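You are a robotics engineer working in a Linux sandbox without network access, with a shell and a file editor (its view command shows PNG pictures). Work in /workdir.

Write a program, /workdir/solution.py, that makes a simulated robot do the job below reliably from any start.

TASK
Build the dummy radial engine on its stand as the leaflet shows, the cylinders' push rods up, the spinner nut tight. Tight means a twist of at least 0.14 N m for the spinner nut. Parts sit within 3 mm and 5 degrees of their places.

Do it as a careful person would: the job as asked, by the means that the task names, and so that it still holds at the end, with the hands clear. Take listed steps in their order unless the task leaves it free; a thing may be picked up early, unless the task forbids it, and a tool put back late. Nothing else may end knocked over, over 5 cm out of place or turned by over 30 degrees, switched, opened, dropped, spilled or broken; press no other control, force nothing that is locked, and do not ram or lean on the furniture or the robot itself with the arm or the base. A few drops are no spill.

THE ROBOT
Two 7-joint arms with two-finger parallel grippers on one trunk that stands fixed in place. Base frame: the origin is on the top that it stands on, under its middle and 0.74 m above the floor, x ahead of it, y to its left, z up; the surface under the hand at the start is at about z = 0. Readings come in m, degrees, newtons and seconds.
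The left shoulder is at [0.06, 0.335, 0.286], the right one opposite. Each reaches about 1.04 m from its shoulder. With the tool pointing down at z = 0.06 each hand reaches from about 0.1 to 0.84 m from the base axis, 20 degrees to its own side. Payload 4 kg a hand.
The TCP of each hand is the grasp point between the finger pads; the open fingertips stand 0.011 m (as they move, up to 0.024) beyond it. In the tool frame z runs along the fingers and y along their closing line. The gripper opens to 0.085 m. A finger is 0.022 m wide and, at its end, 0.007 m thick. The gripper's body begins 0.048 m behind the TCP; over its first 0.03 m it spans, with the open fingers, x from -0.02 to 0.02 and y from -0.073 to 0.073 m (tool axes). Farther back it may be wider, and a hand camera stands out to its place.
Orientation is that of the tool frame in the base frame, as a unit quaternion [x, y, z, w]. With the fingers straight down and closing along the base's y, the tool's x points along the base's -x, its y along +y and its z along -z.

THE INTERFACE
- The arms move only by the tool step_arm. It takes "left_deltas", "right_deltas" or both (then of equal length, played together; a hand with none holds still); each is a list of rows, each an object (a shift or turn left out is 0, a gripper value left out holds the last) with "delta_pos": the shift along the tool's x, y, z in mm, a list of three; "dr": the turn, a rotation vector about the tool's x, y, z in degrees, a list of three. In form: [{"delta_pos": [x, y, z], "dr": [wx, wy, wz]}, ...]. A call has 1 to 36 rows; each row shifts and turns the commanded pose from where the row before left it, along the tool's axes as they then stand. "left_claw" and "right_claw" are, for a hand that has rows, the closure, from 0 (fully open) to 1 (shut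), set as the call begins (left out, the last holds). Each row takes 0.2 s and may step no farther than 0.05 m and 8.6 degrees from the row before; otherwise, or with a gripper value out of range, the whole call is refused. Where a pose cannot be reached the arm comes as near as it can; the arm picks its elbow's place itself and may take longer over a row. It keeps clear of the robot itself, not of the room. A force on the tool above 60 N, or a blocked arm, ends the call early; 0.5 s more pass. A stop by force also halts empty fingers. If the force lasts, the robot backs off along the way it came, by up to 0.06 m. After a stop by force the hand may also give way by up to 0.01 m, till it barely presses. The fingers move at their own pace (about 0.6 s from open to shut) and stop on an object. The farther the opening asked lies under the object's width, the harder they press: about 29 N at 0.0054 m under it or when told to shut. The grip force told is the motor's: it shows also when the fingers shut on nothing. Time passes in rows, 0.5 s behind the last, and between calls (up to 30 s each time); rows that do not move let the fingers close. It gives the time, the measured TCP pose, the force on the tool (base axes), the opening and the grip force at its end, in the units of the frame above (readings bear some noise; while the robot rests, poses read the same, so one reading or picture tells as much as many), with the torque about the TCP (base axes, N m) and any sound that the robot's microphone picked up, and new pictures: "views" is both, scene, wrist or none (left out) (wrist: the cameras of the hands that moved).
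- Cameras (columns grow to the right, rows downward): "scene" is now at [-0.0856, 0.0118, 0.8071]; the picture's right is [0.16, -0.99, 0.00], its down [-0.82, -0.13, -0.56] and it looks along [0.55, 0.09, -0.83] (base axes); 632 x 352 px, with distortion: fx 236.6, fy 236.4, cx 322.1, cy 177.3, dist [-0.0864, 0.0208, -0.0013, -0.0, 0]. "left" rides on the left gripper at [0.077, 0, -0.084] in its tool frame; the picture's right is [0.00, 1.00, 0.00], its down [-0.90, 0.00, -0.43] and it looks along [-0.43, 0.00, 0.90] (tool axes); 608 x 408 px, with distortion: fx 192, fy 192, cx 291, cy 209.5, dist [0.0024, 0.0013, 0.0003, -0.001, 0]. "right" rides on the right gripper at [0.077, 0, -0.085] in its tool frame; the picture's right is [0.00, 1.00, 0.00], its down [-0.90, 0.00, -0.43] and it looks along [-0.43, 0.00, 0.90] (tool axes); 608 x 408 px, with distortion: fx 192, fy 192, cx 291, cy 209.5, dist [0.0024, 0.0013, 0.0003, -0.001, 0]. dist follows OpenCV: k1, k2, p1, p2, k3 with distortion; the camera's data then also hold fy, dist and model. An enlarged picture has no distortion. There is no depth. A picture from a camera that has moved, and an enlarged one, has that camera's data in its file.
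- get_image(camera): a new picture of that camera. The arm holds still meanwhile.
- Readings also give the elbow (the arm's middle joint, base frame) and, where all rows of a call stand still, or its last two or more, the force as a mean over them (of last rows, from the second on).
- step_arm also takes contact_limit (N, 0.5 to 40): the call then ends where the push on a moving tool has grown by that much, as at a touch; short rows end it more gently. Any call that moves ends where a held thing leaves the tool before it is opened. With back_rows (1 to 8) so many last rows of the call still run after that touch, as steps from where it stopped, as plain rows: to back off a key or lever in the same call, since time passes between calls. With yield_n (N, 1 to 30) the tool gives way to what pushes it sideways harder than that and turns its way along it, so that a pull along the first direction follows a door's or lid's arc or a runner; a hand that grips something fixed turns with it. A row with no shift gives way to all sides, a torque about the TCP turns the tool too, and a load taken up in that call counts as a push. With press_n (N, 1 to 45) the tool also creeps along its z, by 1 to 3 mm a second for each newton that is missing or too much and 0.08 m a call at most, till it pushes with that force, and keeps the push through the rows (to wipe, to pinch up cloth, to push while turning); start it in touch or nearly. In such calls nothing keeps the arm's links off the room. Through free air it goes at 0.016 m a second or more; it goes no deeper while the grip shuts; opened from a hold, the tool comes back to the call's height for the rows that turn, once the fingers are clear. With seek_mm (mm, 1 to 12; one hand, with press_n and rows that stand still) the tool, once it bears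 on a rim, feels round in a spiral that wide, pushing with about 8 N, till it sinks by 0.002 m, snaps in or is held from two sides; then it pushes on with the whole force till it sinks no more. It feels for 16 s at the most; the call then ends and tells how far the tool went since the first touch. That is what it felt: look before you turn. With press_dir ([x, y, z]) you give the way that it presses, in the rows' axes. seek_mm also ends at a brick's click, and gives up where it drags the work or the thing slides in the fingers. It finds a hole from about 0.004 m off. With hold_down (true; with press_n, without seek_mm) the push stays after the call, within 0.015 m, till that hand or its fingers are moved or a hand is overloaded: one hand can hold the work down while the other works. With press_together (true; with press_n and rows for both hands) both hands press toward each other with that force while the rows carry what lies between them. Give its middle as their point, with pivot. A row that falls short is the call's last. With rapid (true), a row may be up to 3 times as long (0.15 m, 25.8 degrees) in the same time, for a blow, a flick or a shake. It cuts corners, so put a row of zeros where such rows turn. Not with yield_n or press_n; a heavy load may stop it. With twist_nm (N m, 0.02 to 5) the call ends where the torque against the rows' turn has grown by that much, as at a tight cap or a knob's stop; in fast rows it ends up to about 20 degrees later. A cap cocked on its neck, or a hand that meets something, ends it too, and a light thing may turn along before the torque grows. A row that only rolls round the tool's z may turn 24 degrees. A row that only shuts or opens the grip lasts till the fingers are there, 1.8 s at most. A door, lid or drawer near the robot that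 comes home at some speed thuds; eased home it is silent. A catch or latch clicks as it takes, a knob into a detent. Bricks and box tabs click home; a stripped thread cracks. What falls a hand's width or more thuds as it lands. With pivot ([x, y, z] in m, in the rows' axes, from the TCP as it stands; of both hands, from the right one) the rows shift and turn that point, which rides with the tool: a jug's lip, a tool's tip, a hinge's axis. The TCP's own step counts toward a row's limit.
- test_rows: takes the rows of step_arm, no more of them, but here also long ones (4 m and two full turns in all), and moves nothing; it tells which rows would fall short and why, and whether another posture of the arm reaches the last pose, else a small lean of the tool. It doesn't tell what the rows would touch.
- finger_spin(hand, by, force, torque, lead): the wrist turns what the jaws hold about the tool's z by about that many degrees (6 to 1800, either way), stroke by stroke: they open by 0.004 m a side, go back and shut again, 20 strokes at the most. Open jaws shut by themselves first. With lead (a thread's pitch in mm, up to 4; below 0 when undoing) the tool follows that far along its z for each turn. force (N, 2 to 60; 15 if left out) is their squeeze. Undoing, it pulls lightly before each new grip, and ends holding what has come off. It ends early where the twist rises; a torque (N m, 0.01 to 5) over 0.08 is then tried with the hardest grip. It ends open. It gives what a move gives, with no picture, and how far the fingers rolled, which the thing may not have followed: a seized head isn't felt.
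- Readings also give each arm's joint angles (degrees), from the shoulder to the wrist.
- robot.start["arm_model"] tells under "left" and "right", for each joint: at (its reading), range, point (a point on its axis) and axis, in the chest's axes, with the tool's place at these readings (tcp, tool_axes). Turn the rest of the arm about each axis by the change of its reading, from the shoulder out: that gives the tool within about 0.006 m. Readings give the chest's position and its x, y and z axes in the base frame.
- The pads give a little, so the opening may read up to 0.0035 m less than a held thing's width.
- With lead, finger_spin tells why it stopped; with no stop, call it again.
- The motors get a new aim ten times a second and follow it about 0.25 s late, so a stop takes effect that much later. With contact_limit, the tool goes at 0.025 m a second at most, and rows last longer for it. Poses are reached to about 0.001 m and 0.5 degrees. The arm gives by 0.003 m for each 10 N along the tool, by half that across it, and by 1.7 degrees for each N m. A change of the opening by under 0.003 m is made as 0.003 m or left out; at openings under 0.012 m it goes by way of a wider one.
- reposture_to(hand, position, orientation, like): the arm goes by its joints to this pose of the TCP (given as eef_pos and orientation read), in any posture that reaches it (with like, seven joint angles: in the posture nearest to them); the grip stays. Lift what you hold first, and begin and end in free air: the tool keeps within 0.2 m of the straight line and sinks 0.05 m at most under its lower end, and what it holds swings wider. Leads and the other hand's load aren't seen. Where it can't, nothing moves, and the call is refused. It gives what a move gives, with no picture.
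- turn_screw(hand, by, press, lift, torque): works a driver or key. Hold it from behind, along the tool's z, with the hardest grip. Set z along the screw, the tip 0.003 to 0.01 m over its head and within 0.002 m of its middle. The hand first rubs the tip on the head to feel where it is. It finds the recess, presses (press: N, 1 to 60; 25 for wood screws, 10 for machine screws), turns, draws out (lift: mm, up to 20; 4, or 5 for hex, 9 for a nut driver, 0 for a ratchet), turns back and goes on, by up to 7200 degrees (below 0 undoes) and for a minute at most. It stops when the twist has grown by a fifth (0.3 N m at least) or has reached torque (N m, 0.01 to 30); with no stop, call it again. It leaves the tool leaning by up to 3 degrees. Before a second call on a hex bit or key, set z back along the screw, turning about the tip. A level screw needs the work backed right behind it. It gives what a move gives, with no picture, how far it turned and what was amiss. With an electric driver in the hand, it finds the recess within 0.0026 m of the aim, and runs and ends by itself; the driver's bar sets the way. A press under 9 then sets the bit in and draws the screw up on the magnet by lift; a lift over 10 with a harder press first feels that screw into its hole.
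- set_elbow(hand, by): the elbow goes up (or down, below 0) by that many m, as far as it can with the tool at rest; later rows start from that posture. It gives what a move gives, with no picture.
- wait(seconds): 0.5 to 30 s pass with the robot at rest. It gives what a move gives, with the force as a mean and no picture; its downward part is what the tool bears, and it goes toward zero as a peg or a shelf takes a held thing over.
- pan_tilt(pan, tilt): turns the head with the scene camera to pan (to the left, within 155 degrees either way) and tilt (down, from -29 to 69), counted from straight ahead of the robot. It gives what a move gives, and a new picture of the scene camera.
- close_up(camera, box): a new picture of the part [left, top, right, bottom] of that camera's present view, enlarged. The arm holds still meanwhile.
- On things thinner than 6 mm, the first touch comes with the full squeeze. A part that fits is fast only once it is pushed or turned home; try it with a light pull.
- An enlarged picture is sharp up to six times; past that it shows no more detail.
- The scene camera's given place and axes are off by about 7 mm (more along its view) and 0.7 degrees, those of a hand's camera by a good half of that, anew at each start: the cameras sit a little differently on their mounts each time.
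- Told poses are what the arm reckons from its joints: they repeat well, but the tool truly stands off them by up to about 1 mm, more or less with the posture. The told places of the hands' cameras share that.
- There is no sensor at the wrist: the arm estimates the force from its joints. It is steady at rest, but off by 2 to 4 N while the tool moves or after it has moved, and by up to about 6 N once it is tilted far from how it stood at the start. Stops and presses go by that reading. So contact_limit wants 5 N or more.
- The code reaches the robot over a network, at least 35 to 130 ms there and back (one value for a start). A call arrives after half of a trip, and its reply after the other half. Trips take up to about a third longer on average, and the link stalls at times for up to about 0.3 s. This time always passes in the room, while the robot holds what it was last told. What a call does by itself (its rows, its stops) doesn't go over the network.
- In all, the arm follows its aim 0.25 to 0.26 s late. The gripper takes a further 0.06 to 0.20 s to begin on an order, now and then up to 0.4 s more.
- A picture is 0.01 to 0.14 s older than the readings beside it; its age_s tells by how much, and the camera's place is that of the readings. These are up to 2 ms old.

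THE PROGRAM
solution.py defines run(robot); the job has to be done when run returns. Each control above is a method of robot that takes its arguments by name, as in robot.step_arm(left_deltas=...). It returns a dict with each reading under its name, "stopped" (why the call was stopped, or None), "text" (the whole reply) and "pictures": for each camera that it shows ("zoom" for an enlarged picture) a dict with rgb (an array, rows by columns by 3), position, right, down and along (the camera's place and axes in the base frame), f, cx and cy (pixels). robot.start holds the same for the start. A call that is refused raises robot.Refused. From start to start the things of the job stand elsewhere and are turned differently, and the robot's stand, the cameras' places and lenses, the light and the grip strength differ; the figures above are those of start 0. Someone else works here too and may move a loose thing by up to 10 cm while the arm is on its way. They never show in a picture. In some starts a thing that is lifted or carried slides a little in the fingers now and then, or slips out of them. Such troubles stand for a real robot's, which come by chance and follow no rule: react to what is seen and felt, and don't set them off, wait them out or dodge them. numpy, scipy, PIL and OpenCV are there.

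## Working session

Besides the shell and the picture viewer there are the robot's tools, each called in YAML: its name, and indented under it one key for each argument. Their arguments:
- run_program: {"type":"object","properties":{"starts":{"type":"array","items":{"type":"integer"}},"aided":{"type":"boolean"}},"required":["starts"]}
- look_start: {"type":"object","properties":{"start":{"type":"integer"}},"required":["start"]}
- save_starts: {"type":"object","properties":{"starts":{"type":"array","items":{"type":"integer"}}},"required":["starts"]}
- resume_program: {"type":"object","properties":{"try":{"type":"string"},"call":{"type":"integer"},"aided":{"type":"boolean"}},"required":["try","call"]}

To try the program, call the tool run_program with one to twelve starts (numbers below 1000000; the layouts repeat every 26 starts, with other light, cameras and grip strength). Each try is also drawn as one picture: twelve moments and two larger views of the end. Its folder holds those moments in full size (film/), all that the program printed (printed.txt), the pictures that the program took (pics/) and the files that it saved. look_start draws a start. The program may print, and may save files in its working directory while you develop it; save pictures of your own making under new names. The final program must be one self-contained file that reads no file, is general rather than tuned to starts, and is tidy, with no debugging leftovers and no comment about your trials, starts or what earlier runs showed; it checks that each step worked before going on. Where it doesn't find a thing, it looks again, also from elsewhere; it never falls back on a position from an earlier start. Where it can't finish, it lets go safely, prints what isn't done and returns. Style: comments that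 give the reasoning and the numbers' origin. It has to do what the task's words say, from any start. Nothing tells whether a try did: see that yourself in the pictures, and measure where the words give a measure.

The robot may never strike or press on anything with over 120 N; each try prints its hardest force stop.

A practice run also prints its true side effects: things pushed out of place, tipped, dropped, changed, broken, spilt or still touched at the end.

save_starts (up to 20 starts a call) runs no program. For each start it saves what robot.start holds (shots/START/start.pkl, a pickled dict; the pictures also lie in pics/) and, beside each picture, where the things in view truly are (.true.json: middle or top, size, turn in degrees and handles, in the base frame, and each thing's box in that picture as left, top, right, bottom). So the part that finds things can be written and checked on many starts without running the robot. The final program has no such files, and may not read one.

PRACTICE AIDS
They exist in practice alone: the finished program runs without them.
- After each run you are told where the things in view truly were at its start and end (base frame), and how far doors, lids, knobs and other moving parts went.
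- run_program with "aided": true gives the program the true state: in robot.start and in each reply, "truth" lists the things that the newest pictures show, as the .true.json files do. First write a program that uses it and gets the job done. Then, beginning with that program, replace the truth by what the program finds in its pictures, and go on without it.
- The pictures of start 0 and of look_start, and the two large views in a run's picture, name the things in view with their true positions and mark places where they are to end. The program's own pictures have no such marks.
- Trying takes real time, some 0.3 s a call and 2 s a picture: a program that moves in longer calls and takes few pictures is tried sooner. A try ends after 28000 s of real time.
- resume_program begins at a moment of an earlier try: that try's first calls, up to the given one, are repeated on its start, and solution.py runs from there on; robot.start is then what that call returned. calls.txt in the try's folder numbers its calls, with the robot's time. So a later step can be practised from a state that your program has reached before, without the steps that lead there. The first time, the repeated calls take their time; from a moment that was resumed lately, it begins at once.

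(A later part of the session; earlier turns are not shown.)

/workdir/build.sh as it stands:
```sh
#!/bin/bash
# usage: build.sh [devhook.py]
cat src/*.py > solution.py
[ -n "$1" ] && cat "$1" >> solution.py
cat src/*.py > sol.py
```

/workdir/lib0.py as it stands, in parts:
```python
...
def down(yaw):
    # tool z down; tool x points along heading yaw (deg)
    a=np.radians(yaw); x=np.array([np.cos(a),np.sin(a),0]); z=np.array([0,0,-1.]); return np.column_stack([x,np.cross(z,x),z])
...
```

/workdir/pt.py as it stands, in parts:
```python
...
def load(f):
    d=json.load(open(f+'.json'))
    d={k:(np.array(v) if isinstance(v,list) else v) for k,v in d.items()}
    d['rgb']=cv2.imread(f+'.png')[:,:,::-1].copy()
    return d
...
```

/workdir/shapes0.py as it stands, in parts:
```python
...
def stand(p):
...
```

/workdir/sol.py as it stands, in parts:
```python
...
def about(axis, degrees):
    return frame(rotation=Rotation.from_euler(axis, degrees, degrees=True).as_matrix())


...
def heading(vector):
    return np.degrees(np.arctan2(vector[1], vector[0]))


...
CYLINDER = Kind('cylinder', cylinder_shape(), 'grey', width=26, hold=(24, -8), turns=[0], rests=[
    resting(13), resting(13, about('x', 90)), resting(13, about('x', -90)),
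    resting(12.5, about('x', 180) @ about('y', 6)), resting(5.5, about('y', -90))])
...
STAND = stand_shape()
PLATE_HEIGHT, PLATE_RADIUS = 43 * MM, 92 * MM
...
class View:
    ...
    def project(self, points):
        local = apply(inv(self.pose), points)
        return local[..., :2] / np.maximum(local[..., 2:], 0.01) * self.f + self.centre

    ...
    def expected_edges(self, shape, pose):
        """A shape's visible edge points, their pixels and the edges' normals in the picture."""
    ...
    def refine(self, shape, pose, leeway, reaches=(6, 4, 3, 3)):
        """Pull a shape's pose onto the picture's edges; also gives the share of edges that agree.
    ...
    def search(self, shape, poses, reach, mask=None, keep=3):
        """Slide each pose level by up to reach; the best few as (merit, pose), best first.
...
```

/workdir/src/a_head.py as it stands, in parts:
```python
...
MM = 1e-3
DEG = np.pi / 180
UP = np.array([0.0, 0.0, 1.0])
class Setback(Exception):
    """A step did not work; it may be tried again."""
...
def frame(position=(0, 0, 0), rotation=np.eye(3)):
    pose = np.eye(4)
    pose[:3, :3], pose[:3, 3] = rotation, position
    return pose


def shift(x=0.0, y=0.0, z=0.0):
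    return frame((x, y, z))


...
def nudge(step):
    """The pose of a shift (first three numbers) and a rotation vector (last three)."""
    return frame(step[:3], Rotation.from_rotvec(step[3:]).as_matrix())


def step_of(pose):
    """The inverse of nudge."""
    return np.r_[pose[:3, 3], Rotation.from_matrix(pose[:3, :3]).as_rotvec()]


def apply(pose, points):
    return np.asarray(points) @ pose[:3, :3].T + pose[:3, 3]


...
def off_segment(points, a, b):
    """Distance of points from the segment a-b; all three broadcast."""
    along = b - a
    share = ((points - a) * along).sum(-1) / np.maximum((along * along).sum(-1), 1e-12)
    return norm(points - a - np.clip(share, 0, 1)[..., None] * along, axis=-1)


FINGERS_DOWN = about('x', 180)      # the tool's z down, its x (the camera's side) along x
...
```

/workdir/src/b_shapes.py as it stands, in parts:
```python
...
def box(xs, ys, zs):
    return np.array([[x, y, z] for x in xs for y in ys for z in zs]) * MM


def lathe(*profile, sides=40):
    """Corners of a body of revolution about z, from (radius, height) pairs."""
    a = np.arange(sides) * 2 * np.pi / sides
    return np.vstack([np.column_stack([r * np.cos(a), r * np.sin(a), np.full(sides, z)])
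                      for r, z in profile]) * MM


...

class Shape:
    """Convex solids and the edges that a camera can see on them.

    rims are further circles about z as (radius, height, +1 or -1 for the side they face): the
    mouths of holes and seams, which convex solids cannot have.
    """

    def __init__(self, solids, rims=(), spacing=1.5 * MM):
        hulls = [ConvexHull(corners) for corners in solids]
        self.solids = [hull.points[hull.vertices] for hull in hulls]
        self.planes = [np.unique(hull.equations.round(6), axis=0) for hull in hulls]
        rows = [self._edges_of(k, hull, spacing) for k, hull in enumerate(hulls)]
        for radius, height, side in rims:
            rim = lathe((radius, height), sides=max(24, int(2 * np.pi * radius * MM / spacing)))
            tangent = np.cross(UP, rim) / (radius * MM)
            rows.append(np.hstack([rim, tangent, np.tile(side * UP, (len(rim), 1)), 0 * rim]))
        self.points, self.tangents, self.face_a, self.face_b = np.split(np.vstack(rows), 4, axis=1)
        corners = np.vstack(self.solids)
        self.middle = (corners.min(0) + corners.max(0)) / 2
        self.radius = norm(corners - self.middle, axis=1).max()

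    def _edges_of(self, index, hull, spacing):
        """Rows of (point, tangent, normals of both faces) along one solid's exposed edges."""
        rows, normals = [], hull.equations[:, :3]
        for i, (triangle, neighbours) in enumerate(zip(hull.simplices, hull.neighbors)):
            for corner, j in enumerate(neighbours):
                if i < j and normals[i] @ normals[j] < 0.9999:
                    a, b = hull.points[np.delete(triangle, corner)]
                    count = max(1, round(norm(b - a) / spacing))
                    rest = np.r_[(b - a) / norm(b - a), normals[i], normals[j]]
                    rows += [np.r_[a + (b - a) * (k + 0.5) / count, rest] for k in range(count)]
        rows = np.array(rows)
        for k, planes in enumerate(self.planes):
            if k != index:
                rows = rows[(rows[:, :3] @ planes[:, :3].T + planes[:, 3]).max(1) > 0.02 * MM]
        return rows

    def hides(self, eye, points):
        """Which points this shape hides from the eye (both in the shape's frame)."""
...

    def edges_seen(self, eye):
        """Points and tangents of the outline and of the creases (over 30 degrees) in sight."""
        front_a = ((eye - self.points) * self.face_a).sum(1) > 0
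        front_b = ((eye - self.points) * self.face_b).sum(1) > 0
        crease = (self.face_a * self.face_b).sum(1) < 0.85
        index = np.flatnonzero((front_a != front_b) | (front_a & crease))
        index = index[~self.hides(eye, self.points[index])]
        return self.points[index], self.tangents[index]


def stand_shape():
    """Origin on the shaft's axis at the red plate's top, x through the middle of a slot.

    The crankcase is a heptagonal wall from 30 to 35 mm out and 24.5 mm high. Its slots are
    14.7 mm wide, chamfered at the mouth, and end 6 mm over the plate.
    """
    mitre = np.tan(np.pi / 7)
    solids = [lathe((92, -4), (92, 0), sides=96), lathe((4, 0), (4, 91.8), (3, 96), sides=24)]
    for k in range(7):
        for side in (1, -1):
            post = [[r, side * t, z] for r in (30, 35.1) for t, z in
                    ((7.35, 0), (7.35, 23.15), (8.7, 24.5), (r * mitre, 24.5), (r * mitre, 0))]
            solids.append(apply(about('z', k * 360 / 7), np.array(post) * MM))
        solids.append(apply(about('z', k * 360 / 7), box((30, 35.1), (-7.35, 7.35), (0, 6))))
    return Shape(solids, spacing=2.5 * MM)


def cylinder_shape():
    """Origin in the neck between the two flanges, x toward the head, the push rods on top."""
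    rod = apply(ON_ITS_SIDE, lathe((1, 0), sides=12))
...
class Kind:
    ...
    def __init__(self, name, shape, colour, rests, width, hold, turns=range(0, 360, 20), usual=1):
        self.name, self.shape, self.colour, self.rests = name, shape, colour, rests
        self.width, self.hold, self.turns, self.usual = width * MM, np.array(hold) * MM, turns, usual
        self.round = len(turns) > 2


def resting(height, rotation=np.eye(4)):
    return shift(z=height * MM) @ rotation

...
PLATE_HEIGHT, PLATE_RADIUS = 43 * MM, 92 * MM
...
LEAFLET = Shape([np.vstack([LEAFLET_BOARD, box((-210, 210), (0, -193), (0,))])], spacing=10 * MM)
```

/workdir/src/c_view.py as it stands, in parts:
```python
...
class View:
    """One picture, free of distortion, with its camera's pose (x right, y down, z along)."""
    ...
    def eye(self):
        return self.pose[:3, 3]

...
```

```bash
cd /workdir; ls runs/009_start1/pics runs/009_start1/film runs/007_start1/pics runs/004_start1/pics | grep -v json | tr '\n' ' '; python3 -c "
import pickle,numpy as np
s=pickle.load(open('shots/1/start.pkl','rb'))
print(s.keys())
for h in ('left','right'):
    m=s['arm_model'][h]
    print({k:np.round(v,4).tolist() for k,v in m.items()})
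print(s['pictures']['scene'].keys())
"
```

```text
runs/004_start1/pics: 000_left.png 000_right.png 000_scene.png 001_zoom.png 003_zoom.png 004_left.png 006_zoom.png 007_left.png 008_zoom.png 009_zoom.png 010_zoom.png 011_zoom.png 012_zoom.png 013_zoom.png  runs/007_start1/pics: 000_left.png 000_right.png 000_scene.png 016_left.png 018_left.png 021_left.png 024_left.png  runs/009_start1/film: 00_0s.png 01_5s.png 02_5s.png 03_11s.png 04_11s.png 05_16s.png 06_16s.png 07_22s.png 08_22s.png 09_27s.png 10_27s.png 11_30s.png  runs/009_start1/pics: 000_left.png 000_right.png 000_scene.png 029_zoom.png 031_zoom.png 034_zoom.png 036_zoom.png 040_zoom.png 042_zoom.png dict_keys(['stopped', 'text', 't', 'left_eef_pos', 'left_orientation', 'left_ft_force', 'left_ft_torque', 'left_gripper_width', 'left_gripper_force', 'left_joint angles', 'left_elbow', 'right_eef_pos', 'right_orientation', 'right_ft_force', 'right_ft_torque', 'right_gripper_width', 'right_gripper_force', 'right_joint angles', 'right_elbow', 'chest position', 'chest axes', 'head pan, tilt', 'pictures', 'arm_model'])Traceback (most recent call last):
  File "<string>", line 7, in <module>
    print({k:np.round(v,4).tolist() for k,v in m.items()})
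             ~~~~~~~~^^^^^
    return _wrapfunc(a, 'round', decimals=decimals, out=out)
    return _wrapit(obj, method, *args, **kwds)
    result = getattr(arr, method)(*args, **kwds)
numpy._core._exceptions._UFuncOutputCastingError: Cannot cast ufunc 'multiply' output from dtype('float64') to dtype('bool') with casting rule 'same_kind'
```

```bash
cd /workdir; python3 -c "
import cv2,numpy as np
L=[]
for k in (2,5,12,13):
    im=cv2.imread(f'shots/{k}/pics/000_scene.png'); L.append(im)
cv2.imwrite('tmp/m.png',np.vstack([np.hstack(L[:2]),np.hstack(L[2:])]))"
```

```text
(no output)
```

View /workdir/tmp/m.png

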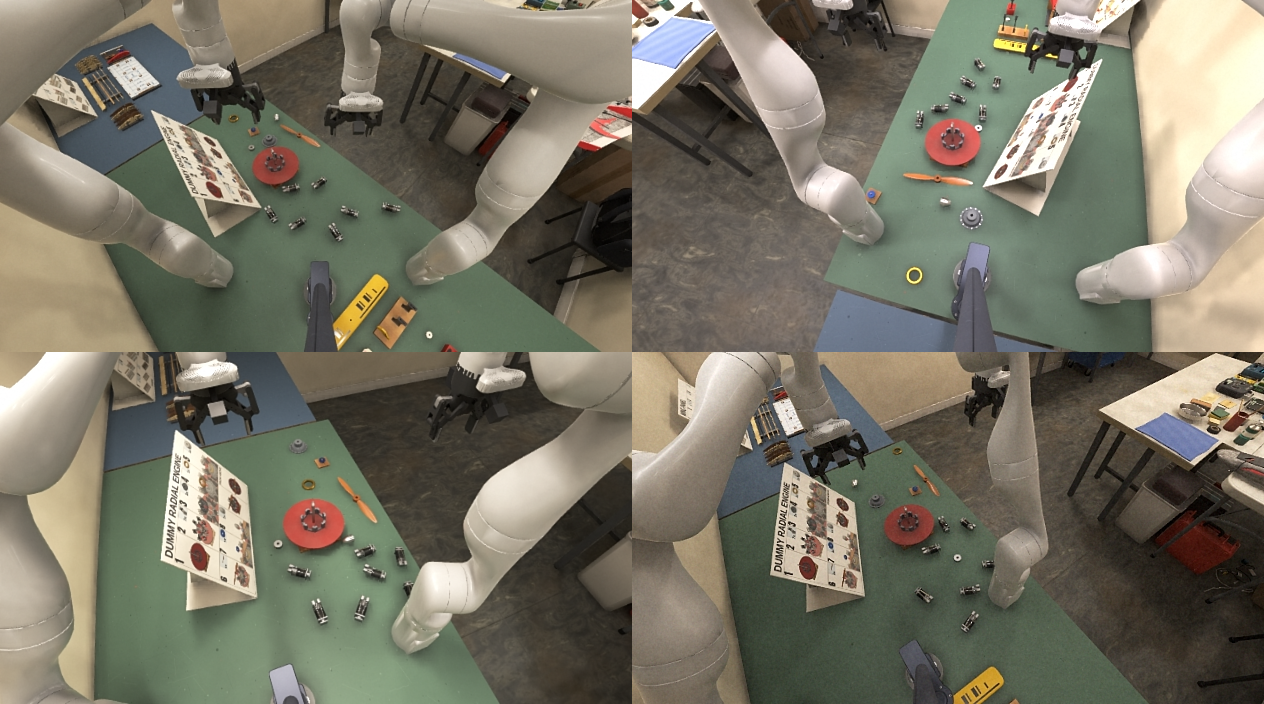

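```bash
cd /workdir; python3 - <<'EOF'
import re
s=open('src/b_shapes.py').read()
old=s[s.index("class Shape:"):s.index("    def _edges_of")]
new='''class Shape:
    """Convex solids and the edges that a camera can see on them.

    rims are further circles about z as (radius, height, +1 or -1 for the side they face): the
    mouths of holes and seams, which convex solids cannot have.
    """

    def __init__(self, solids, rims=(), spacing=1.5 * MM):
        self.hulls, self.rims, self.spacing = [ConvexHull(corners) for corners in solids], rims, spacing
        self.solids = [hull.points[hull.vertices] for hull in self.hulls]
        self.planes = [np.unique(hull.equations.round(6), axis=0) for hull in self.hulls]
        corners = np.vstack(self.solids)
        self.middle = (corners.min(0) + corners.max(0)) / 2
        self.radius = norm(corners - self.middle, axis=1).max()

    @cached_property
    def edges(self):
        """Points along all edges, their tangents and the normals of the two faces that meet there."""
        rows = [self._edges_of(k, hull) for k, hull in enumerate(self.hulls)]
        for radius, height, side in self.rims:
            rim = lathe((radius, height), sides=max(24, int(2 * np.pi * radius * MM / self.spacing)))
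            tangent = np.cross(UP, rim) / (radius * MM)
            rows.append(np.hstack([rim, tangent, np.tile(side * UP, (len(rim), 1)), 0 * rim]))
        return np.split(np.vstack(rows), 4, axis=1)

'''
s=s.replace(old,new)
s=s.replace("def _edges_of(self, index, hull, spacing):\n        \"\"\"Rows of (point, tangent, normals of both faces) along one solid's exposed edges.\"\"\"\n","def _edges_of(self, index, hull):\n")
s=s.replace("norm(b - a) / spacing))","norm(b - a) / self.spacing))")
old=s[s.index("    def edges_seen"):s.index("def stand_shape")]
new='''    def edges_seen(self, eye):
        """Points and tangents of the outline and of the creases (over 30 degrees) in sight."""
        points, tangents, face_a, face_b = self.edges
        front_a, front_b = (((eye - points) * face).sum(1) > 0 for face in (face_a, face_b))
        crease = (face_a * face_b).sum(1) < 0.85
        index = np.flatnonzero((front_a != front_b) | (front_a & crease))
        index = index[~self.hides(eye, points[index])]
        return points[index], tangents[index]

    def gap(self, points):
        """A lower bound of the points' distance from the shape; negative inside it."""
        return np.min([(points @ planes[:, :3].T + planes[:, 3]).max(-1) for planes in self.planes], axis=0)


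def fingertip(opening):
    """How far the fingertips stand beyond the TCP; they swing on links 57.5 mm long."""
    return np.sqrt((57.5 * MM) ** 2 - (opening / 2 - 5.7 * MM) ** 2) - 33 * MM


def hand_shape(opening):
    """Both fingers, the gripper's body and the camera, in the tool frame."""
    half, tip = opening / 2 / MM, fingertip(opening) / MM
    finger = np.vstack([box((-x, x), (half, half + thick), (z,)) for x, thick, z in
                        ((11, 8, tip), (11, 13, tip - 4), (20, 32, tip - 45), (20, 36, -48))])
    return Shape([finger, finger * [1, -1, 1], box((-22, 22), (-73, 73), (-48, -200)),
                  box((-45, 100), (-55, 55), (-75, -200))])


'''
s=s.replace(old,new)
open('src/b_shapes.py','w').write(s)
EOF
cat > src/d_arm.py <<'EOF'

# ---------------------------------------------------------------- the arms

class Chain:
    """An arm's kinematics from the robot's own model, for many postures (radians) at once."""

    def __init__(self, model, chest):
        self.axes = np.array(model['axis']) / norm(model['axis'], axis=1)[:, None]
        self.points = np.array(model['point']) + chest
        self.tool = frame(np.add(model['tcp'], chest), Rotation.from_matrix(np.transpose(model['tool_axes'])).as_matrix())
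        self.low, self.high = np.radians(model['range']).T
        # Restate the model for all readings zero: the arm then stands upright, its axes along z and y.
        self.tool, self.points, self.axes = (v[0] for v in self.forward(-np.radians([model['at']])))

    def forward(self, postures):
        """The tool's poses, and a point and the direction of each joint's axis."""
        moved, points, axes = np.tile(np.eye(4), (len(postures), 1, 1)), [], []
        for point, axis, angles in zip(self.points, self.axes, postures.T):
            points.append(moved[:, :3, :3] @ point + moved[:, :3, 3])
            axes.append(moved[:, :3, :3] @ axis)
            moved[:, :3, :3] = moved[:, :3, :3] @ Rotation.from_rotvec(np.outer(angles, axis)).as_matrix()
            moved[:, :3, 3] = points[-1] - moved[:, :3, :3] @ point
        return moved @ self.tool, np.stack(points, 1), np.stack(axes, 1)

    def settle(self, postures, poses, rounds=3):
        """The least change of the joints that puts the tool at the poses, as step_arm makes it."""
        for _ in range(rounds):
            tools, points, axes = self.forward(postures)
            miss = np.hstack([poses[..., :3, 3] - tools[:, :3, 3],
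                              Rotation.from_matrix(poses[..., :3, :3] @ tools[:, :3, :3].mT).as_rotvec()])
            slopes = np.concatenate([np.cross(axes, tools[:, None, :3, 3] - points), axes], 2)
            change = slopes @ np.linalg.solve(slopes.mT @ slopes + 1e-5 * np.eye(6), miss[..., None])
            postures = postures + np.clip(change[..., 0], -0.5, 0.5)
        return postures, np.abs(miss).max(1) < 2 * MM

    def postures(self, pose):
        """Postures for a pose: the elbow all round its circle, shoulder and wrist both ways."""
        shoulder, elbow, wrist = self.points[[1, 3, 5]]
        upper, fore = norm(elbow - shoulder), norm(wrist - elbow)
        span = apply(pose @ inv(self.tool), wrist) - shoulder
        cosine = (span @ span - upper ** 2 - fore ** 2) / (2 * upper * fore)
        if abs(cosine) >= 1:
            return np.empty((0, 7))
        bend = Rotation.from_euler('y', np.arccos(cosine))
        aimed = Rotation.align_vectors([span], [upper * UP + bend.apply(fore * UP)])[0]
        swings = Rotation.from_rotvec(np.outer(np.arange(0, 360, 12) * DEG, span / norm(span))) * aimed
        wrists = (swings * bend).inv() * Rotation.from_matrix((pose @ inv(self.tool))[:3, :3])
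        ways = [(euler, euler * [1, -1, 1] + [np.pi, 0, np.pi])
                for euler in (swings.as_euler('ZYZ'), wrists.as_euler('ZYZ'))]
        angles = np.vstack([np.column_stack([a, np.full(len(a), np.arccos(cosine)), b])
                            for a in ways[0] for b in ways[1]]) * self.axes.sum(1).round()
        return self.settle((angles + np.pi) % (2 * np.pi) - np.pi, pose, rounds=2)[0]


# Spheres around the links: (first joint, last joint, share of the way between them, radius).
LINK_BALLS = np.array([(1, 3, share, 0.075) for share in (0.4, 0.6, 0.8, 1)]
                      + [(3, 5, share, 0.06) for share in (0.25, 0.5, 0.75, 1)])
# Spheres around the wrist, the gripper's body and the camera: x, y, z in the tool frame and radius.
HAND_BALLS = np.array([(0, 0, -0.25, 0.055), (0, 0, -0.19, 0.055), (0, 0, -0.13, 0.05),
                       (0, 0.035, -0.075, 0.04), (0, -0.035, -0.075, 0.04),
                       (0.075, 0.03, -0.1, 0.03), (0.075, -0.03, -0.1, 0.03)])


class Arm:
    """One arm with its gripper and camera."""

    def __init__(self, cell, side):
        self.cell, self.side = cell, side
        self.chain = Chain(cell.reading['arm_model'][side], cell.reading['chest position'])
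        self.aim = self.pose            # as last commanded: the arm scatters around this, not around its reading
        self.mount = inv(self.pose) @ View(cell.reading['pictures'][side]).told
        self.lens = cell.reading['pictures'][side]
        self.correction = np.eye(4)     # from the camera's told pose to its true one
        self.stand = None               # the stand's pose by this arm's reckoning, once calibrated
        self.load = None                # the kind of the part in the fingers
        self.held = None                # and its pose in the tool frame
        self.random = np.random.default_rng(0)

    @property
    def pose(self):
        turn = Rotation.from_quat(self.cell.reading[self.side + '_orientation'])
        return frame(self.cell.reading[self.side + '_eef_pos'], turn.as_matrix())

    @property
    def posture(self):
        return np.radians(self.cell.reading[self.side + '_joint angles'])

    @property
    def opening(self):
        return self.cell.reading[self.side + '_gripper_width']

    @property
    def force(self):
        return np.array(self.cell.reading[self.side + '_ft_force'])

    # ---- planning

    def balls(self, postures):
        """Centres and radii of spheres around the arm; those of fingers and load come last."""
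        tools, joints, _ = self.chain.forward(postures)
        first, last = (joints[:, LINK_BALLS[:, k].astype(int)] for k in (0, 1))
        riders = [*HAND_BALLS, *((0, side * (self.opening / 2 + 0.01), 0, 0.025) for side in (1, -1))]
        if self.load:
            riders += [(*apply(self.held, centre), radius) for centre, radius in self.load.balls]
        riders = np.array(riders)
        centres = [first + LINK_BALLS[:, 2:3] * (last - first),
                   riders[:, :3] @ tools[:, :3, :3].mT + tools[:, None, :3, 3]]
        return np.concatenate(centres, 1), np.r_[LINK_BALLS[:, 3], riders[:, 3]]

    def room_to_spare(self, postures, at_work):
        """Each sphere's and joint's margin. At work the hand may come down among the parts."""
        centres, radii = self.balls(postures)
        gaps = self.cell.room.gap(centres)
        links, rigid = len(LINK_BALLS), len(LINK_BALLS) + len(HAND_BALLS)
        among_parts = self.cell.room.gap_over_parts(centres)
        if at_work:
            among_parts[:, links + 2:] = centres[:, links + 2:, 2] - 0.005
            among_parts[:, rigid:] = 1
        gaps = np.minimum(gaps, among_parts)
        for arm in self.cell.arms:
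            foot = arm.chain.points[1]
            column = off_segment(centres, foot * [1, 1, 0], foot) - 0.07
            if arm is self:             # the upper arm cannot hit its own column, the hand can hit both
                column[:, :links // 2] = 1
                elbows = centres[:, None, links // 2 - 1]
                column[:, links:] = np.minimum(column[:, links:], off_segment(centres[:, links:], foot, elbows) - 0.07)
            else:                       # the robot itself refuses to come much closer than 20 mm
                theirs, sizes = arm.balls(arm.posture[None])
                column = np.minimum(column, (norm(centres[:, :, None] - theirs, axis=3) - sizes).min(2) - 0.02)
            gaps = np.minimum(gaps, column)
        limits = np.minimum(postures - self.chain.low, self.chain.high - postures) - 4 * DEG
        return np.hstack([gaps - radii, limits])

    def postures_for(self, poses):
        """Postures at the first pose from which straight moves lead through the others, best first."""
        starts = self.chain.postures(poses[0])
        if len(starts):
            starts = starts[self.room_to_spare(starts, False).min(1) > 0]
        postures, least = starts, np.full(len(starts), 0.06)
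        for pose in [step for a, b in zip(poses, poses[1:]) for step in between(a, b, 0.03, 8)] or poses:
            if not len(postures):
                return starts
            postures, reached = self.chain.settle(postures, pose)
            least = np.minimum(least, self.room_to_spare(postures, True).min(1))
            good = reached & (least > 0) & (postures[:, 3] > 12 * DEG)      # a straight elbow stalls
            starts, postures, least = starts[good], postures[good], least[good]
        elbow_height = self.chain.forward(starts)[1][:, 3, 2] if len(starts) else 0
        cost = norm((starts - self.posture) * [1, 1, 1, 1, 0.7, 1, 0.4], axis=1) - 10 * least - 2 * elbow_height
        return starts[np.argsort(cost)]

    def route(self, goals):
        """Postures that lead to one of the goals: straight, or by way of two that are raised and varied."""
        start, carrying = self.posture, self.load is not None
        allowed = np.minimum(self.room_to_spare(start[None], False) - 2 * MM, 0)

        def free(a, b):
            line = np.linspace(a, b, 2 + int(np.abs(b - a).max() / (2.5 * DEG)))
            if carrying and not self.cell.room.over_table(self.chain.forward(line)[0][:, :3, 3]).all():
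                return False
            return (self.room_to_spare(line, False) >= allowed).all()

        for attempt in range(900):
            carrying &= attempt < 300       # a load stays over the table if it can, in case it slips
            spread = attempt % 300 / 300
            goal = goals[min(int(self.random.exponential(15 * spread)), len(goals) - 1)]
            if attempt < 300 and free(start, goal):
                return [start, goal]
            ends = np.array([start, goal])
            raised = self.chain.forward(ends)[0]
            raised[:, 2, 3] += self.random.uniform(0.03, min(0.1 + 3 * spread, 0.35), 2)
            a, b = self.chain.settle(ends, raised)[0] + self.random.normal(0, 0.6 * spread, (2, 7))
            for path in ([start, a, goal], [start, b, goal], [start, a, b, goal]):
                if all(free(*leg) for leg in zip(path, path[1:])):
                    return path
        raise Setback(f'the {self.side} arm finds no free way')

    # ---- moving

    def travel(self, poses):
        """Go through the air to the first pose, in a posture that suits all of them."""
        goals = self.postures_for(poses)
        if not len(goals):
            raise Setback(f'the {self.side} arm cannot reach')
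        self.travel_to(goals)

    def travel_to(self, goals):
        path = self.route(goals)
        for start, end in zip(path, path[1:]):
            self._leg(start, end)

    def _leg(self, start, end):
        """reposture_to goes straight in the joints only while the tool stays near the straight line."""
        tools = self.chain.forward(np.linspace(start, end, 15))[0]
        way = tools[:, :3, 3]
        if off_segment(way, way[0], way[-1]).max() > 0.14 or way[:, 2].min() < min(way[[0, -1], 2]) - 0.03:
            self._leg(start, (start + end) / 2)
            return self._leg((start + end) / 2, end)
        self._command('reposture_to', tools[-1], hand=self.side, position=way[-1].tolist(), like=np.degrees(end).tolist(),
                      orientation=Rotation.from_matrix(tools[-1, :3, :3]).as_quat().tolist())

    def glide(self, pose, stride=0.02, **options):
        """Move the tool straight; tells whether it got there (False after a touch with contact_limit)."""
        poses = [self.aim] + between(self.aim, pose, stride, 6)
        for first in range(0, len(poses) - 1, 36):
            piece = poses[first:first + 37]
            steps = [step_of(inv(a) @ b) for a, b in zip(piece, piece[1:])]
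            rows = [{'delta_pos': (s[:3] / MM).tolist(), 'dr': (s[3:] / DEG).tolist()} for s in steps]
            if not self._command('step_arm', piece[-1], **{self.side + '_deltas': rows}, **options):
                return False
        return True

    def _command(self, tool, aim, **arguments):
        reply = self.cell.call(tool, **arguments)
        short = reply['stopped'] is None and 'out of reach' in reply['text']
        self.aim = self.pose if reply['stopped'] or short else aim
        if self.load and self.opening < self.load.width / 3:
            raise Setback(f'the {self.load.name} slipped out')
        if short or (reply['stopped'] and 'contact_limit' not in arguments):
            raise Setback(f'the {self.side} arm was stopped: {reply["stopped"] or "out of reach"}')
        return reply['stopped'] is None

    def set_fingers(self, opening):
        """One still row lasts till the fingers are there."""
        self.cell.call('step_arm', **{self.side + '_deltas': [{'delta_pos': [0, 0, 0]}],
                                      self.side + '_claw': float(np.clip(1 - opening / 0.085, 0, 1))})

    # ---- looking

    def look(self, point=None, width=None):
        """The camera's whole view, or a close-up this wide around a point."""
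        picture = self.cell.picture(self.side, self.lens, self.pose @ self.mount @ self.correction, point, width)
        view = View(picture, self.correction)
        view.screens = [(hand_shape(self.opening).without_last(), self.pose)]
        return view
EOF
python3 -c "import numpy, scipy; print(numpy.__version__, scipy.__version__)"; grep -n "slip\|left the\|stopped" runs/*/printed.txt | head
```

```text
2.3.5 1.16.1
runs/004_start1/printed.txt:3:go [ 0.35 -0.35  0.42] [0.3512, -0.3513, 0.4174] stopped in row 9 (right hand): the arm was blocked (upper arm on something outside); the commanded pose is now the measured one [59.6, -7.7, 55.2, 90.3, 6.9, 94.6, 175.2]
runs/006_start1/printed.txt:8:{'stopped': None, 'text': 'left hand would fall short: row 2 (row 2: joint 6 at its end (1 is at the shoulder); short by 0.226 m and 0.0 degrees; another posture of the arm reaches the last pose)', 'left hand would fall short': 'row 2 (row 2: joint 6 at its end (1 is at the shoulder); short by 0.226 m and 0.0 degrees; another posture of the arm reaches the last pose)', 'pictures': {}}
runs/006_start1/printed.txt:9:{'stopped': None, 'text': 'every row is in reach', 'every row is in reach': '', 'pictures': {}}
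```

```bash
cd /workdir; python3 - <<'EOF'
s=open('src/b_shapes.py').read()
old=s[s.index("def hand_shape"):s.index("def stand_shape")]
new='''def hand_shape(opening, camera=True):
    """Both fingers, the gripper's body and its camera, in the tool frame."""
    half, tip = opening / 2 / MM, fingertip(opening) / MM
    finger = np.vstack([box((-x, x), (half, half + thick), (z,)) for x, thick, z in
                        ((11, 8, tip), (11, 13, tip - 4), (20, 32, tip - 45), (20, 36, -48))])
    solids = [finger, finger * [1, -1, 1], box((-22, 22), (-73, 73), (-48, -200))]
    return Shape(solids + [box((-45, 100), (-55, 55), (-75, -200))] * camera)


'''
s=s.replace(old,new)
s=s.replace('''        self.round = len(turns) > 2
''','''        self.round = len(turns) > 2
        # Spheres that enclose it; a long part takes a row of small ones.
        self.balls = ([(shape.middle, shape.radius)] if shape.radius < 0.05 else
                      [(shape.middle + [x, 0, 0], 0.022) for x in np.linspace(-0.1, 0.1, 7)])
''')
open('src/b_shapes.py','w').write(s)
s=open('src/d_arm.py').read()
s=s.replace("hand_shape(self.opening).without_last()","hand_shape(self.opening, camera=False)")
open('src/d_arm.py','w').write(s)
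s=open('src/a_head.py').read()
s=s.replace('''def apply(pose, points):''','''def between(start, end, stride, degrees):
    """Even steps along the straight way from one pose to another, the last being the end."""
    step = step_of(inv(start) @ end)
    count = int(max(norm(step[:3]) / stride, norm(step[3:]) / (degrees * DEG))) + 1
    return [start @ nudge(step * (k + 1) / count) for k in range(count)]


def apply(pose, points):''')
open('src/a_head.py','w').write(s)
EOF
cat > src/e_cell.py <<'EOF'

# ---------------------------------------------------------------- the work place

def gap_to_post(points, foot, radius, height):
    """A lower bound of the distance from an upright cylinder."""
    aside, above = norm(points[..., :2] - foot[:2], axis=-1) - radius, points[..., 2] - height
    return np.where((aside > 0) & (above > 0), np.hypot(aside, above), np.maximum(aside, above))


class Room:
    """What the arms must keep clear of.

    table: the frame of the table's top, x along it and y toward the wall; bounds: its least and
    greatest x and y in that frame.
    """

    def __init__(self, stand, leaflet, table, bounds):
        self.stand, self.leaflet, self.table, self.bounds = stand, leaflet, table, np.array(bounds)
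        self.posts = [(PLATE_RADIUS + 3 * MM, 0.078), (0.02, 0.16)]     # plate with cylinders; shaft with nut

    def gap(self, points):
        """Distance from the wall, the leaflet and the robot's own mast, its foot and its head."""
        return np.min([self.bounds[1, 1] - apply(inv(self.table), points)[..., 1],
                       LEAFLET.gap(apply(inv(self.leaflet), points)) - 0.012,
                       off_segment(points, np.array([0, 0, 0.1]), np.array([-0.16, 0, 0.75])) - 0.05,
                       off_segment(points, np.array([-0.1, 0, 0.05]), np.array([0.03, 0, 0.05])) - 0.06,
                       norm(points - [-0.16, 0, 0.87], axis=-1) - 0.14], axis=0)

    def gap_over_parts(self, points):
        """Distance from the engine and from the layer that the loose parts lie in."""
        return np.min([points[..., 2] - 0.04]
                      + [gap_to_post(points, self.stand[:3, 3], *post) for post in self.posts], axis=0)

    def over_table(self, points, margin=0.0):
        local = apply(inv(self.table), points)[..., :2]
        return ((local > self.bounds[0] + margin) & (local < self.bounds[1] - margin)).all(-1)


class Cell:
    """The robot and its newest readings."""

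    def __init__(self, robot):
        self.robot, self.reading = robot, dict(robot.start)
        self.arms = [Arm(self, side) for side in ('left', 'right')]
        self.room = None

    def call(self, tool, **arguments):
        try:
            reply = getattr(self.robot, tool)(**arguments)
        except self.robot.Refused as refusal:
            raise Setback(f'{tool} was refused: {refusal}') from refusal
        self.reading.update(reply)
        return reply

    def picture(self, camera, lens, pose, point=None, width=None):
        """A camera's whole picture, or a close-up this wide (m) around a point."""
        if point is None:
            return self.call('get_image', camera=camera)['pictures'][camera]
        size, local = np.array(lens['rgb'].shape[1::-1]), apply(inv(pose), point)
        half = size / 2 * np.clip(width / local[2] * lens['f'] / size[0], 1 / 6, 1)     # sharp up to six times
        middle = np.clip(local[:2] / local[2] * lens['f'] + [lens['cx'], lens['cy']], half, size - half)
        box = np.r_[middle - half, middle + half].round().astype(int).tolist()
        return self.call('close_up', camera=camera, box=box)['pictures']['zoom']
EOF
./build.sh; cat > t_kin.py <<'EOF'
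import pickle, time, json, numpy as np
from sol import *
class R: 
    Refused=ValueError
    start=pickle.load(open('shots/1/start.pkl','rb'))
cell=Cell(R)
tr=json.load(open('shots/1/pics/000_scene.true.json'))['things']
for t in tr: print(t['name'],t['centre'],t['yaw'],t['size'])
a=cell.arms[0]
print(a.chain.points.round(4), a.chain.axes.round(3))
print(a.mount.round(4))
p=shift(.45,.2,.1)@FINGERS_DOWN
t=time.time(); q=a.chain.postures(p); print(time.time()-t, q.shape, np.abs(a.chain.forward(q)[0]-p).max())
EOF
python3 t_kin.py
```

```text
finned cylinder [0.883, 0.304, 0.015] 37.0 [0.063, 0.026, 0.031]
finned cylinder [0.575, 0.292, 0.015] -74.0 [0.063, 0.026, 0.031]
finned cylinder [0.698, 0.323, 0.015] -54.0 [0.063, 0.026, 0.031]
finned cylinder [0.77, 0.402, 0.015] 164.0 [0.063, 0.026, 0.031]
finned cylinder [0.577, 0.134, 0.015] -45.0 [0.063, 0.026, 0.031]
finned cylinder [0.68, 0.118, 0.015] -22.0 [0.063, 0.026, 0.031]
finned cylinder [0.822, 0.203, 0.015] -54.0 [0.063, 0.026, 0.031]
crankcase cover [0.281, 0.233, 0.015] -178.0 [0.069, 0.069, 0.03]
ignition ring [0.306, 0.113, 0.005] -147.0 [0.046, 0.046, 0.01]
drive hub [0.117, 0.148, 0.006] 49.0 [0.026, 0.026, 0.012]
wooden propeller [0.373, 0.386, 0.006] 16.0 [0.228, 0.024, 0.012]
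propeller washer [0.183, 0.305, 0.016] 171.0 [0.024, 0.024, 0.004]
spinner nut [0.614, 0.405, 0.013] -148.0 [0.026, 0.026, 0.033]
leaflet [0.474, -0.072, 0.133] -173.0 [0.42, 0.193, 0.265]
[[0.0598 0.33   0.1574]
 [0.0598 0.3353 0.2857]
 [0.0598 0.3417 0.4961]
 [0.0598 0.3354 0.7065]
 [0.0598 0.329  0.9149]
 [0.0598 0.3288 1.0209]
 [0.0599 0.3286 1.1883]] [[ 0.  0. -1.]
 [ 0.  1.  0.]
 [ 0.  0.  1.]
 [ 0.  1.  0.]
 [-0.  0.  1.]
 [ 0.  1. -0.]
 [ 0.  0.  1.]]
[[-1.400e-03 -9.017e-01 -4.323e-01  7.640e-02]
 [ 1.000e+00 -1.000e-03 -1.100e-03 -7.000e-04]
 [ 5.000e-04 -4.323e-01  9.017e-01 -8.390e-02]
 [ 0.000e+00  0.000e+00  0.000e+00  1.000e+00]]
0.004525423049926758 (120, 7) 2.4824507001601704e-06
```

```bash
cd /workdir; cat >> src/d_arm.py <<'EOF'

    def pose_to_see(self, point, distance, turn, lean=0.0):
        """The tool pose that has a point in the middle of the picture; lean 0 is fingers down."""
        pose = about('z', turn) @ FINGERS_DOWN @ about('y', lean)
        return frame(point - apply(pose @ self.mount, [0, 0, distance])) @ pose

    def calibrate(self, engine, guess):
        """Find the camera's place on its mount and the stand's pose from views all round the engine."""
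        middle = guess[:3, 3] + 0.02 * UP
        poses = [self.pose_to_see(middle, distance, turn, lean) for turn in range(0, 360, 30)
                 for lean, distance in ((0, 0.25), (-22, 0.33), (30, 0.3))]
        poses = [pose for pose in poses if len(self.postures_for([pose]))]
        marks = lathe((92, 0), (33, 24.5), (0, 96), sides=6)
        chosen, seen = [], []
        while poses and len(seen) < 6:
            # The more the views differ, the better they tell the camera's offset from the stand's.
            novelty = [min(norm(step_of(inv(pose) @ other)[3:]) for other in chosen) if chosen
                       else -norm(step_of(inv(pose) @ self.pose)[3:]) for pose in poses]
            chosen.append(poses.pop(int(np.argmax(novelty))))
            try:
                self.travel(chosen[-1:])
            except Setback:
                continue
            view = self.look(middle, 0.32)
            turns = [0] if seen else np.linspace(-24, 24, 13)        # the stand repeats every 51 degrees
            fits = [view.refine(engine, pose, (5, 5, 8, 0.7, 0.7, 3)) for _, pose in
                    view.search(engine, [guess @ about('z', turn) for turn in turns], 0.035)]
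            pose, share = max(fits, key=lambda fit: fit[1], default=(None, 0))
            print('calib', share, None if pose is None else (pose[:3, 3].round(4), round(heading(pose[:3, 0]), 1)))
            if share > 0.4:
                guess = frame(np.r_[pose[:2, 3], PLATE_HEIGHT]) @ about('z', heading(pose[:3, 0]))
                seen.append((view, view.project(apply(pose, marks))))
        if len(seen) < 3:
            raise Setback(f'the {self.side} camera cannot make out the stand')

        def misfit(step):
            errors = []
            for view, pixels in seen:
                view.pose = view.told @ nudge(step[:6])
                errors.append((view.project(apply(guess @ nudge(step[6:]), marks)) - pixels).ravel())
            # A mount is off by some 5 mm and 0.5 degrees; the stand is level and on the table.
            return np.r_[np.concatenate(errors) / 2, step / leeway]

        leeway = np.array([5, 5, 5, 0.5, 0.5, 0.5, 30, 30, 0.5, 0.1, 0.1, 5]) * np.tile(np.repeat([MM, DEG], 3), 2)
        solved = least_squares(misfit, np.zeros(12), x_scale=leeway, loss='soft_l1')
        self.correction, self.stand = nudge(solved.x[:6]), guess @ nudge(solved.x[6:])
        print('calibrated', (solved.x / np.tile(np.repeat([MM, DEG], 3), 2)).round(2), self.stand[:3, 3].round(4),
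              heading(self.stand[:3, 0]).round(2), np.std(solved.fun[:-12] * 2).round(2))
EOF
cat > dev_common.py <<'EOF'

# ---- DEV
import pickle, json
np.set_printoptions(suppress=True, linewidth=160)
COUNT = [0]
def show(view, items, tag, scale=2):
    im = cv2.resize(view.rgb[..., ::-1], None, fx=scale, fy=scale, interpolation=cv2.INTER_CUBIC)
    for k, (shape, pose) in enumerate(items):
        _, px, _ = view.expected_edges(shape, pose)
        for u, v in (px + 0.5) * scale - 0.5:
            cv2.circle(im, (int(round(u * 16)), int(round(v * 16))), 14, [(0, 255, 255), (255, 0, 255), (255, 255, 0)][k % 3], -1, cv2.LINE_AA, 4)
    COUNT[0] += 1
    cv2.imwrite(f'v{COUNT[0]:03d}_{tag}.jpg', im)
def fmt(p):
    s = step_of(p); return f'[{(s[:3]/MM).round(2)} {(s[3:]/DEG).round(2)}]'
def st(arm, tag=''):
    r = arm.cell.reading
    print(f'{tag} t={r["t"]:.0f} z={arm.pose[2,3]/MM:.1f} off={fmt(inv(arm.aim)@arm.pose)} F={arm.force} w={arm.opening/MM:.1f} stop={r["stopped"]}')
def room1():
    return Room(shift(.4506, .2067, .043) @ about('z', -90), shift(.474, -.072, 0) @ about('z', 7) @ shift(y=.0965),
                about('z', 180), [(-1.2, -0.44), (0.3, 0.45)])
EOF
cat > dev_a.py <<'EOF'
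def run(robot):
    cell = Cell(robot); cell.room = room1()
    L, R = cell.arms
    R.travel_to(np.radians([[0, 0, 0, 90, 0, 20, np.degrees(R.posture[6])]]))
    L.calibrate(STAND, cell.room.stand @ shift(.008, -.005) @ about('z', 10))
    for k, (x, y, yaw) in enumerate([(0.575, 0.292, -74), (0.577, 0.134, -45), (0.68, 0.118, -22)]):
        kind = CYLINDER
        pose = shift(x, y, 0) @ about('z', yaw) @ shift(x=-.026) @ kind.rests[0]
        grasp = shift(kind.hold[0], 0, kind.hold[1]) @ FINGERS_DOWN @ shift(z=-fingertip(kind.width))
        L.set_fingers(0.045)
        L.travel([pose @ grasp @ shift(z=-.08), pose @ grasp])
        view = L.look(apply(pose, kind.shape.middle), 0.13)
        found = view.search(kind.shape, [pose @ shift(.026) @ about('z', a) @ shift(-.026) for a in range(0, 360, 10)], 0.02)
        print([round(m, 2) for m, _ in found])
        new, share = view.refine(kind.shape, found[0][1], (3, 3, .5, 2, 1, 6))
        print('cyl', fmt(inv(pose) @ new), share); show(view, [(kind.shape, new)], 'pick')
        pose = frame(np.r_[new[:2, 3], .013]) @ about('z', heading(new[:3, 0]))
        L.glide(pose @ grasp @ shift(z=-.03)); st(L, 'above')
        L.glide(pose @ grasp, contact_limit=10); st(L, 'down')
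        L.set_fingers(0); st(L, 'shut')
        L.load, L.held = kind, inv(grasp)
        L.glide(pose @ grasp @ shift(z=-.08)); st(L, 'lifted')
        seat = L.stand @ about('z', (k + 2) * 360 / 7) @ shift(.0325, 0, .013)
        L.travel([shift(z=.14) @ seat @ grasp, seat @ grasp])
        L.glide(shift(z=.03) @ seat @ grasp); st(L, 'hover')
        view = L.look(apply(seat, [0, 0, .02]), 0.13)
        held, share = view.refine(kind.shape, L.pose @ L.held, (1.5, 1.5, 1.5, 1.5, 1.5, 1.5))
        print('held', fmt(inv(L.pose @ L.held) @ held), share)
        view.screens.append((kind.shape, held))
        stand, share = view.refine(STAND, L.stand, (1, 1, .5, .1, .1, .5))
        print('stand', fmt(inv(seat) @ stand @ inv(L.stand) @ seat), share)
        view.screens.pop()
        show(view, [(kind.shape, held), (STAND, stand)], 'hover')
        if k == 0: L.look()
        seat = stand @ inv(L.stand) @ seat
        tool = inv(held) @ L.pose
        L.glide(seat @ shift(.0015, 0, .026) @ tool); st(L, 'over')
        L.glide(seat @ shift(.0015, 0, .0222) @ tool, contact_limit=8); st(L, 'outer in')
        L.glide(seat @ shift(-.0005, 0, .0222) @ tool, contact_limit=8); st(L, 'inward')
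        L.glide(seat @ shift(-.0005, 0, .017) @ tool, contact_limit=8); st(L, 'inner in')
        L.glide(seat @ shift(0, 0, -.003) @ tool, contact_limit=8); st(L, 'seated')
        print('depth', fmt(inv(seat) @ L.pose @ inv(tool)))
        L.load = None
        L.set_fingers(.036); st(L, 'open')
        L.glide(shift(z=.04) @ L.aim)
        view = L.look(apply(seat, [0, 0, .0]), 0.15)
        new, share = view.refine(kind.shape, seat, (1.5, 1.5, 1.5, 1.5, 1.5, 1.5))
        print('placed', fmt(inv(seat) @ new), share); show(view, [(kind.shape, new)], 'placed')
        L.glide(shift(z=.1) @ L.aim)
EOF
cat > build.sh <<'EOF'
#!/bin/bash
# usage: build.sh [devhook.py]
cat src/*.py > solution.py
[ -n "$1" ] && cat dev_common.py "$1" >> solution.py
cat src/*.py dev_common.py > sol.py
EOF
./build.sh dev_a.py; cat > t_kin.py <<'EOF'
import pickle, time, json, numpy as np
from sol import *
class R: 
    Refused=ValueError
    start=pickle.load(open('shots/1/start.pkl','rb'))
cell=Cell(R); cell.room=room1()
L,Rr=cell.arms
print(Rr.room_to_spare(Rr.posture[None],False).round(3))
print(np.degrees(Rr.route(np.radians([[0, 0, 0, 90, 0, 20, np.degrees(Rr.posture[6])]]))))
t=time.time()
g=L.postures_for([L.pose_to_see(np.array([.45,.2,.06]),.25,0,0)]); print(time.time()-t,len(g)); print(np.degrees(g[:3]).round(0))
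log=pickle.load(open('runs/008_start1/log.pkl','rb'))
for e in [e for e in log if e['tag'].startswith('stand')][:14:3]:
    v=View(e['pic']); t=time.time()
    f=v.search(STAND,[cell.room.stand@shift(.008,-.005)@about('z',10+a) for a in np.linspace(-24,24,13)],.035)
    t1=time.time()
    print([(round(m,2),round(heading(p[:3,0]))) for m,p in f],[ (lambda r:(fmt(inv(cell.room.stand)@r[0]),round(r[1],2)))(v.refine(STAND,p,(5,5,8,.7,.7,3))) for m,p in f[:2]],round(t1-t,2),round(time.time()-t1,2))
EOF
python3 t_kin.py
```

```text
[[0.077 0.092 0.094 0.097 0.075 0.114 0.154 0.193 0.171 0.144 0.121 0.137 0.075 0.162 0.109 0.133 0.041 2.224 1.813 2.967 1.091 2.979 0.515 0.621]]
[[ 43.6  18.1  -1.   78.5   0.3  83.5 135.4]
 [  0.    0.    0.   90.    0.   20.  135.4]]
0.012830972671508789 47
[[ 34.  25.  25.  97. -12.  61.  -6.]
 [ 48.  28.  46.  98. -23.  64.   5.]
 [ 16.  24.  -1.  96.   0.  60. -17.]]
[(0.45, -88), (0.44, -92), (0.38, -84)] [('[[-3.26  1.72  3.08] [-0.24  0.06 -0.04]]', np.float64(0.94)), ('[[-3.26  1.72  3.09] [-0.23  0.05 -0.1 ]]', np.float64(0.97))] 0.16 0.06
[(0.38, -88), (0.37, -92), (0.37, -96)] [('[[0.18 3.66 3.08] [0.2  0.14 0.03]]', np.float64(0.97)), ('[[2.56 3.2  1.4 ] [ 0.2   0.21 -1.62]]', np.float64(0.61))] 0.1 0.06
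[(0.45, -88), (0.44, -92), (0.38, -84)] [('[[ 3.75 -1.5   2.75] [ 0.35 -0.2  -0.01]]', np.float64(0.94)), ('[[ 3.75 -1.5   2.75] [ 0.35 -0.2  -0.04]]', np.float64(0.95))] 0.09 0.05
[(0.45, -88), (0.44, -92), (0.39, -84)] [('[[-1.88 -3.34  3.1 ] [-0.18 -0.33  0.  ]]', np.float64(0.95)), ('[[-1.88 -3.34  3.1 ] [-0.18 -0.33 -0.03]]', np.float64(0.95))] 0.09 0.06
[(0.45, -92), (0.44, -88), (0.39, -96)] [('[[4.06 1.52 2.64] [ 0.37 -0.04 -0.13]]', np.float64(0.96)), ('[[4.06 1.52 2.64] [ 0.37 -0.04 -0.11]]', np.float64(0.96))] 0.08 0.05
```

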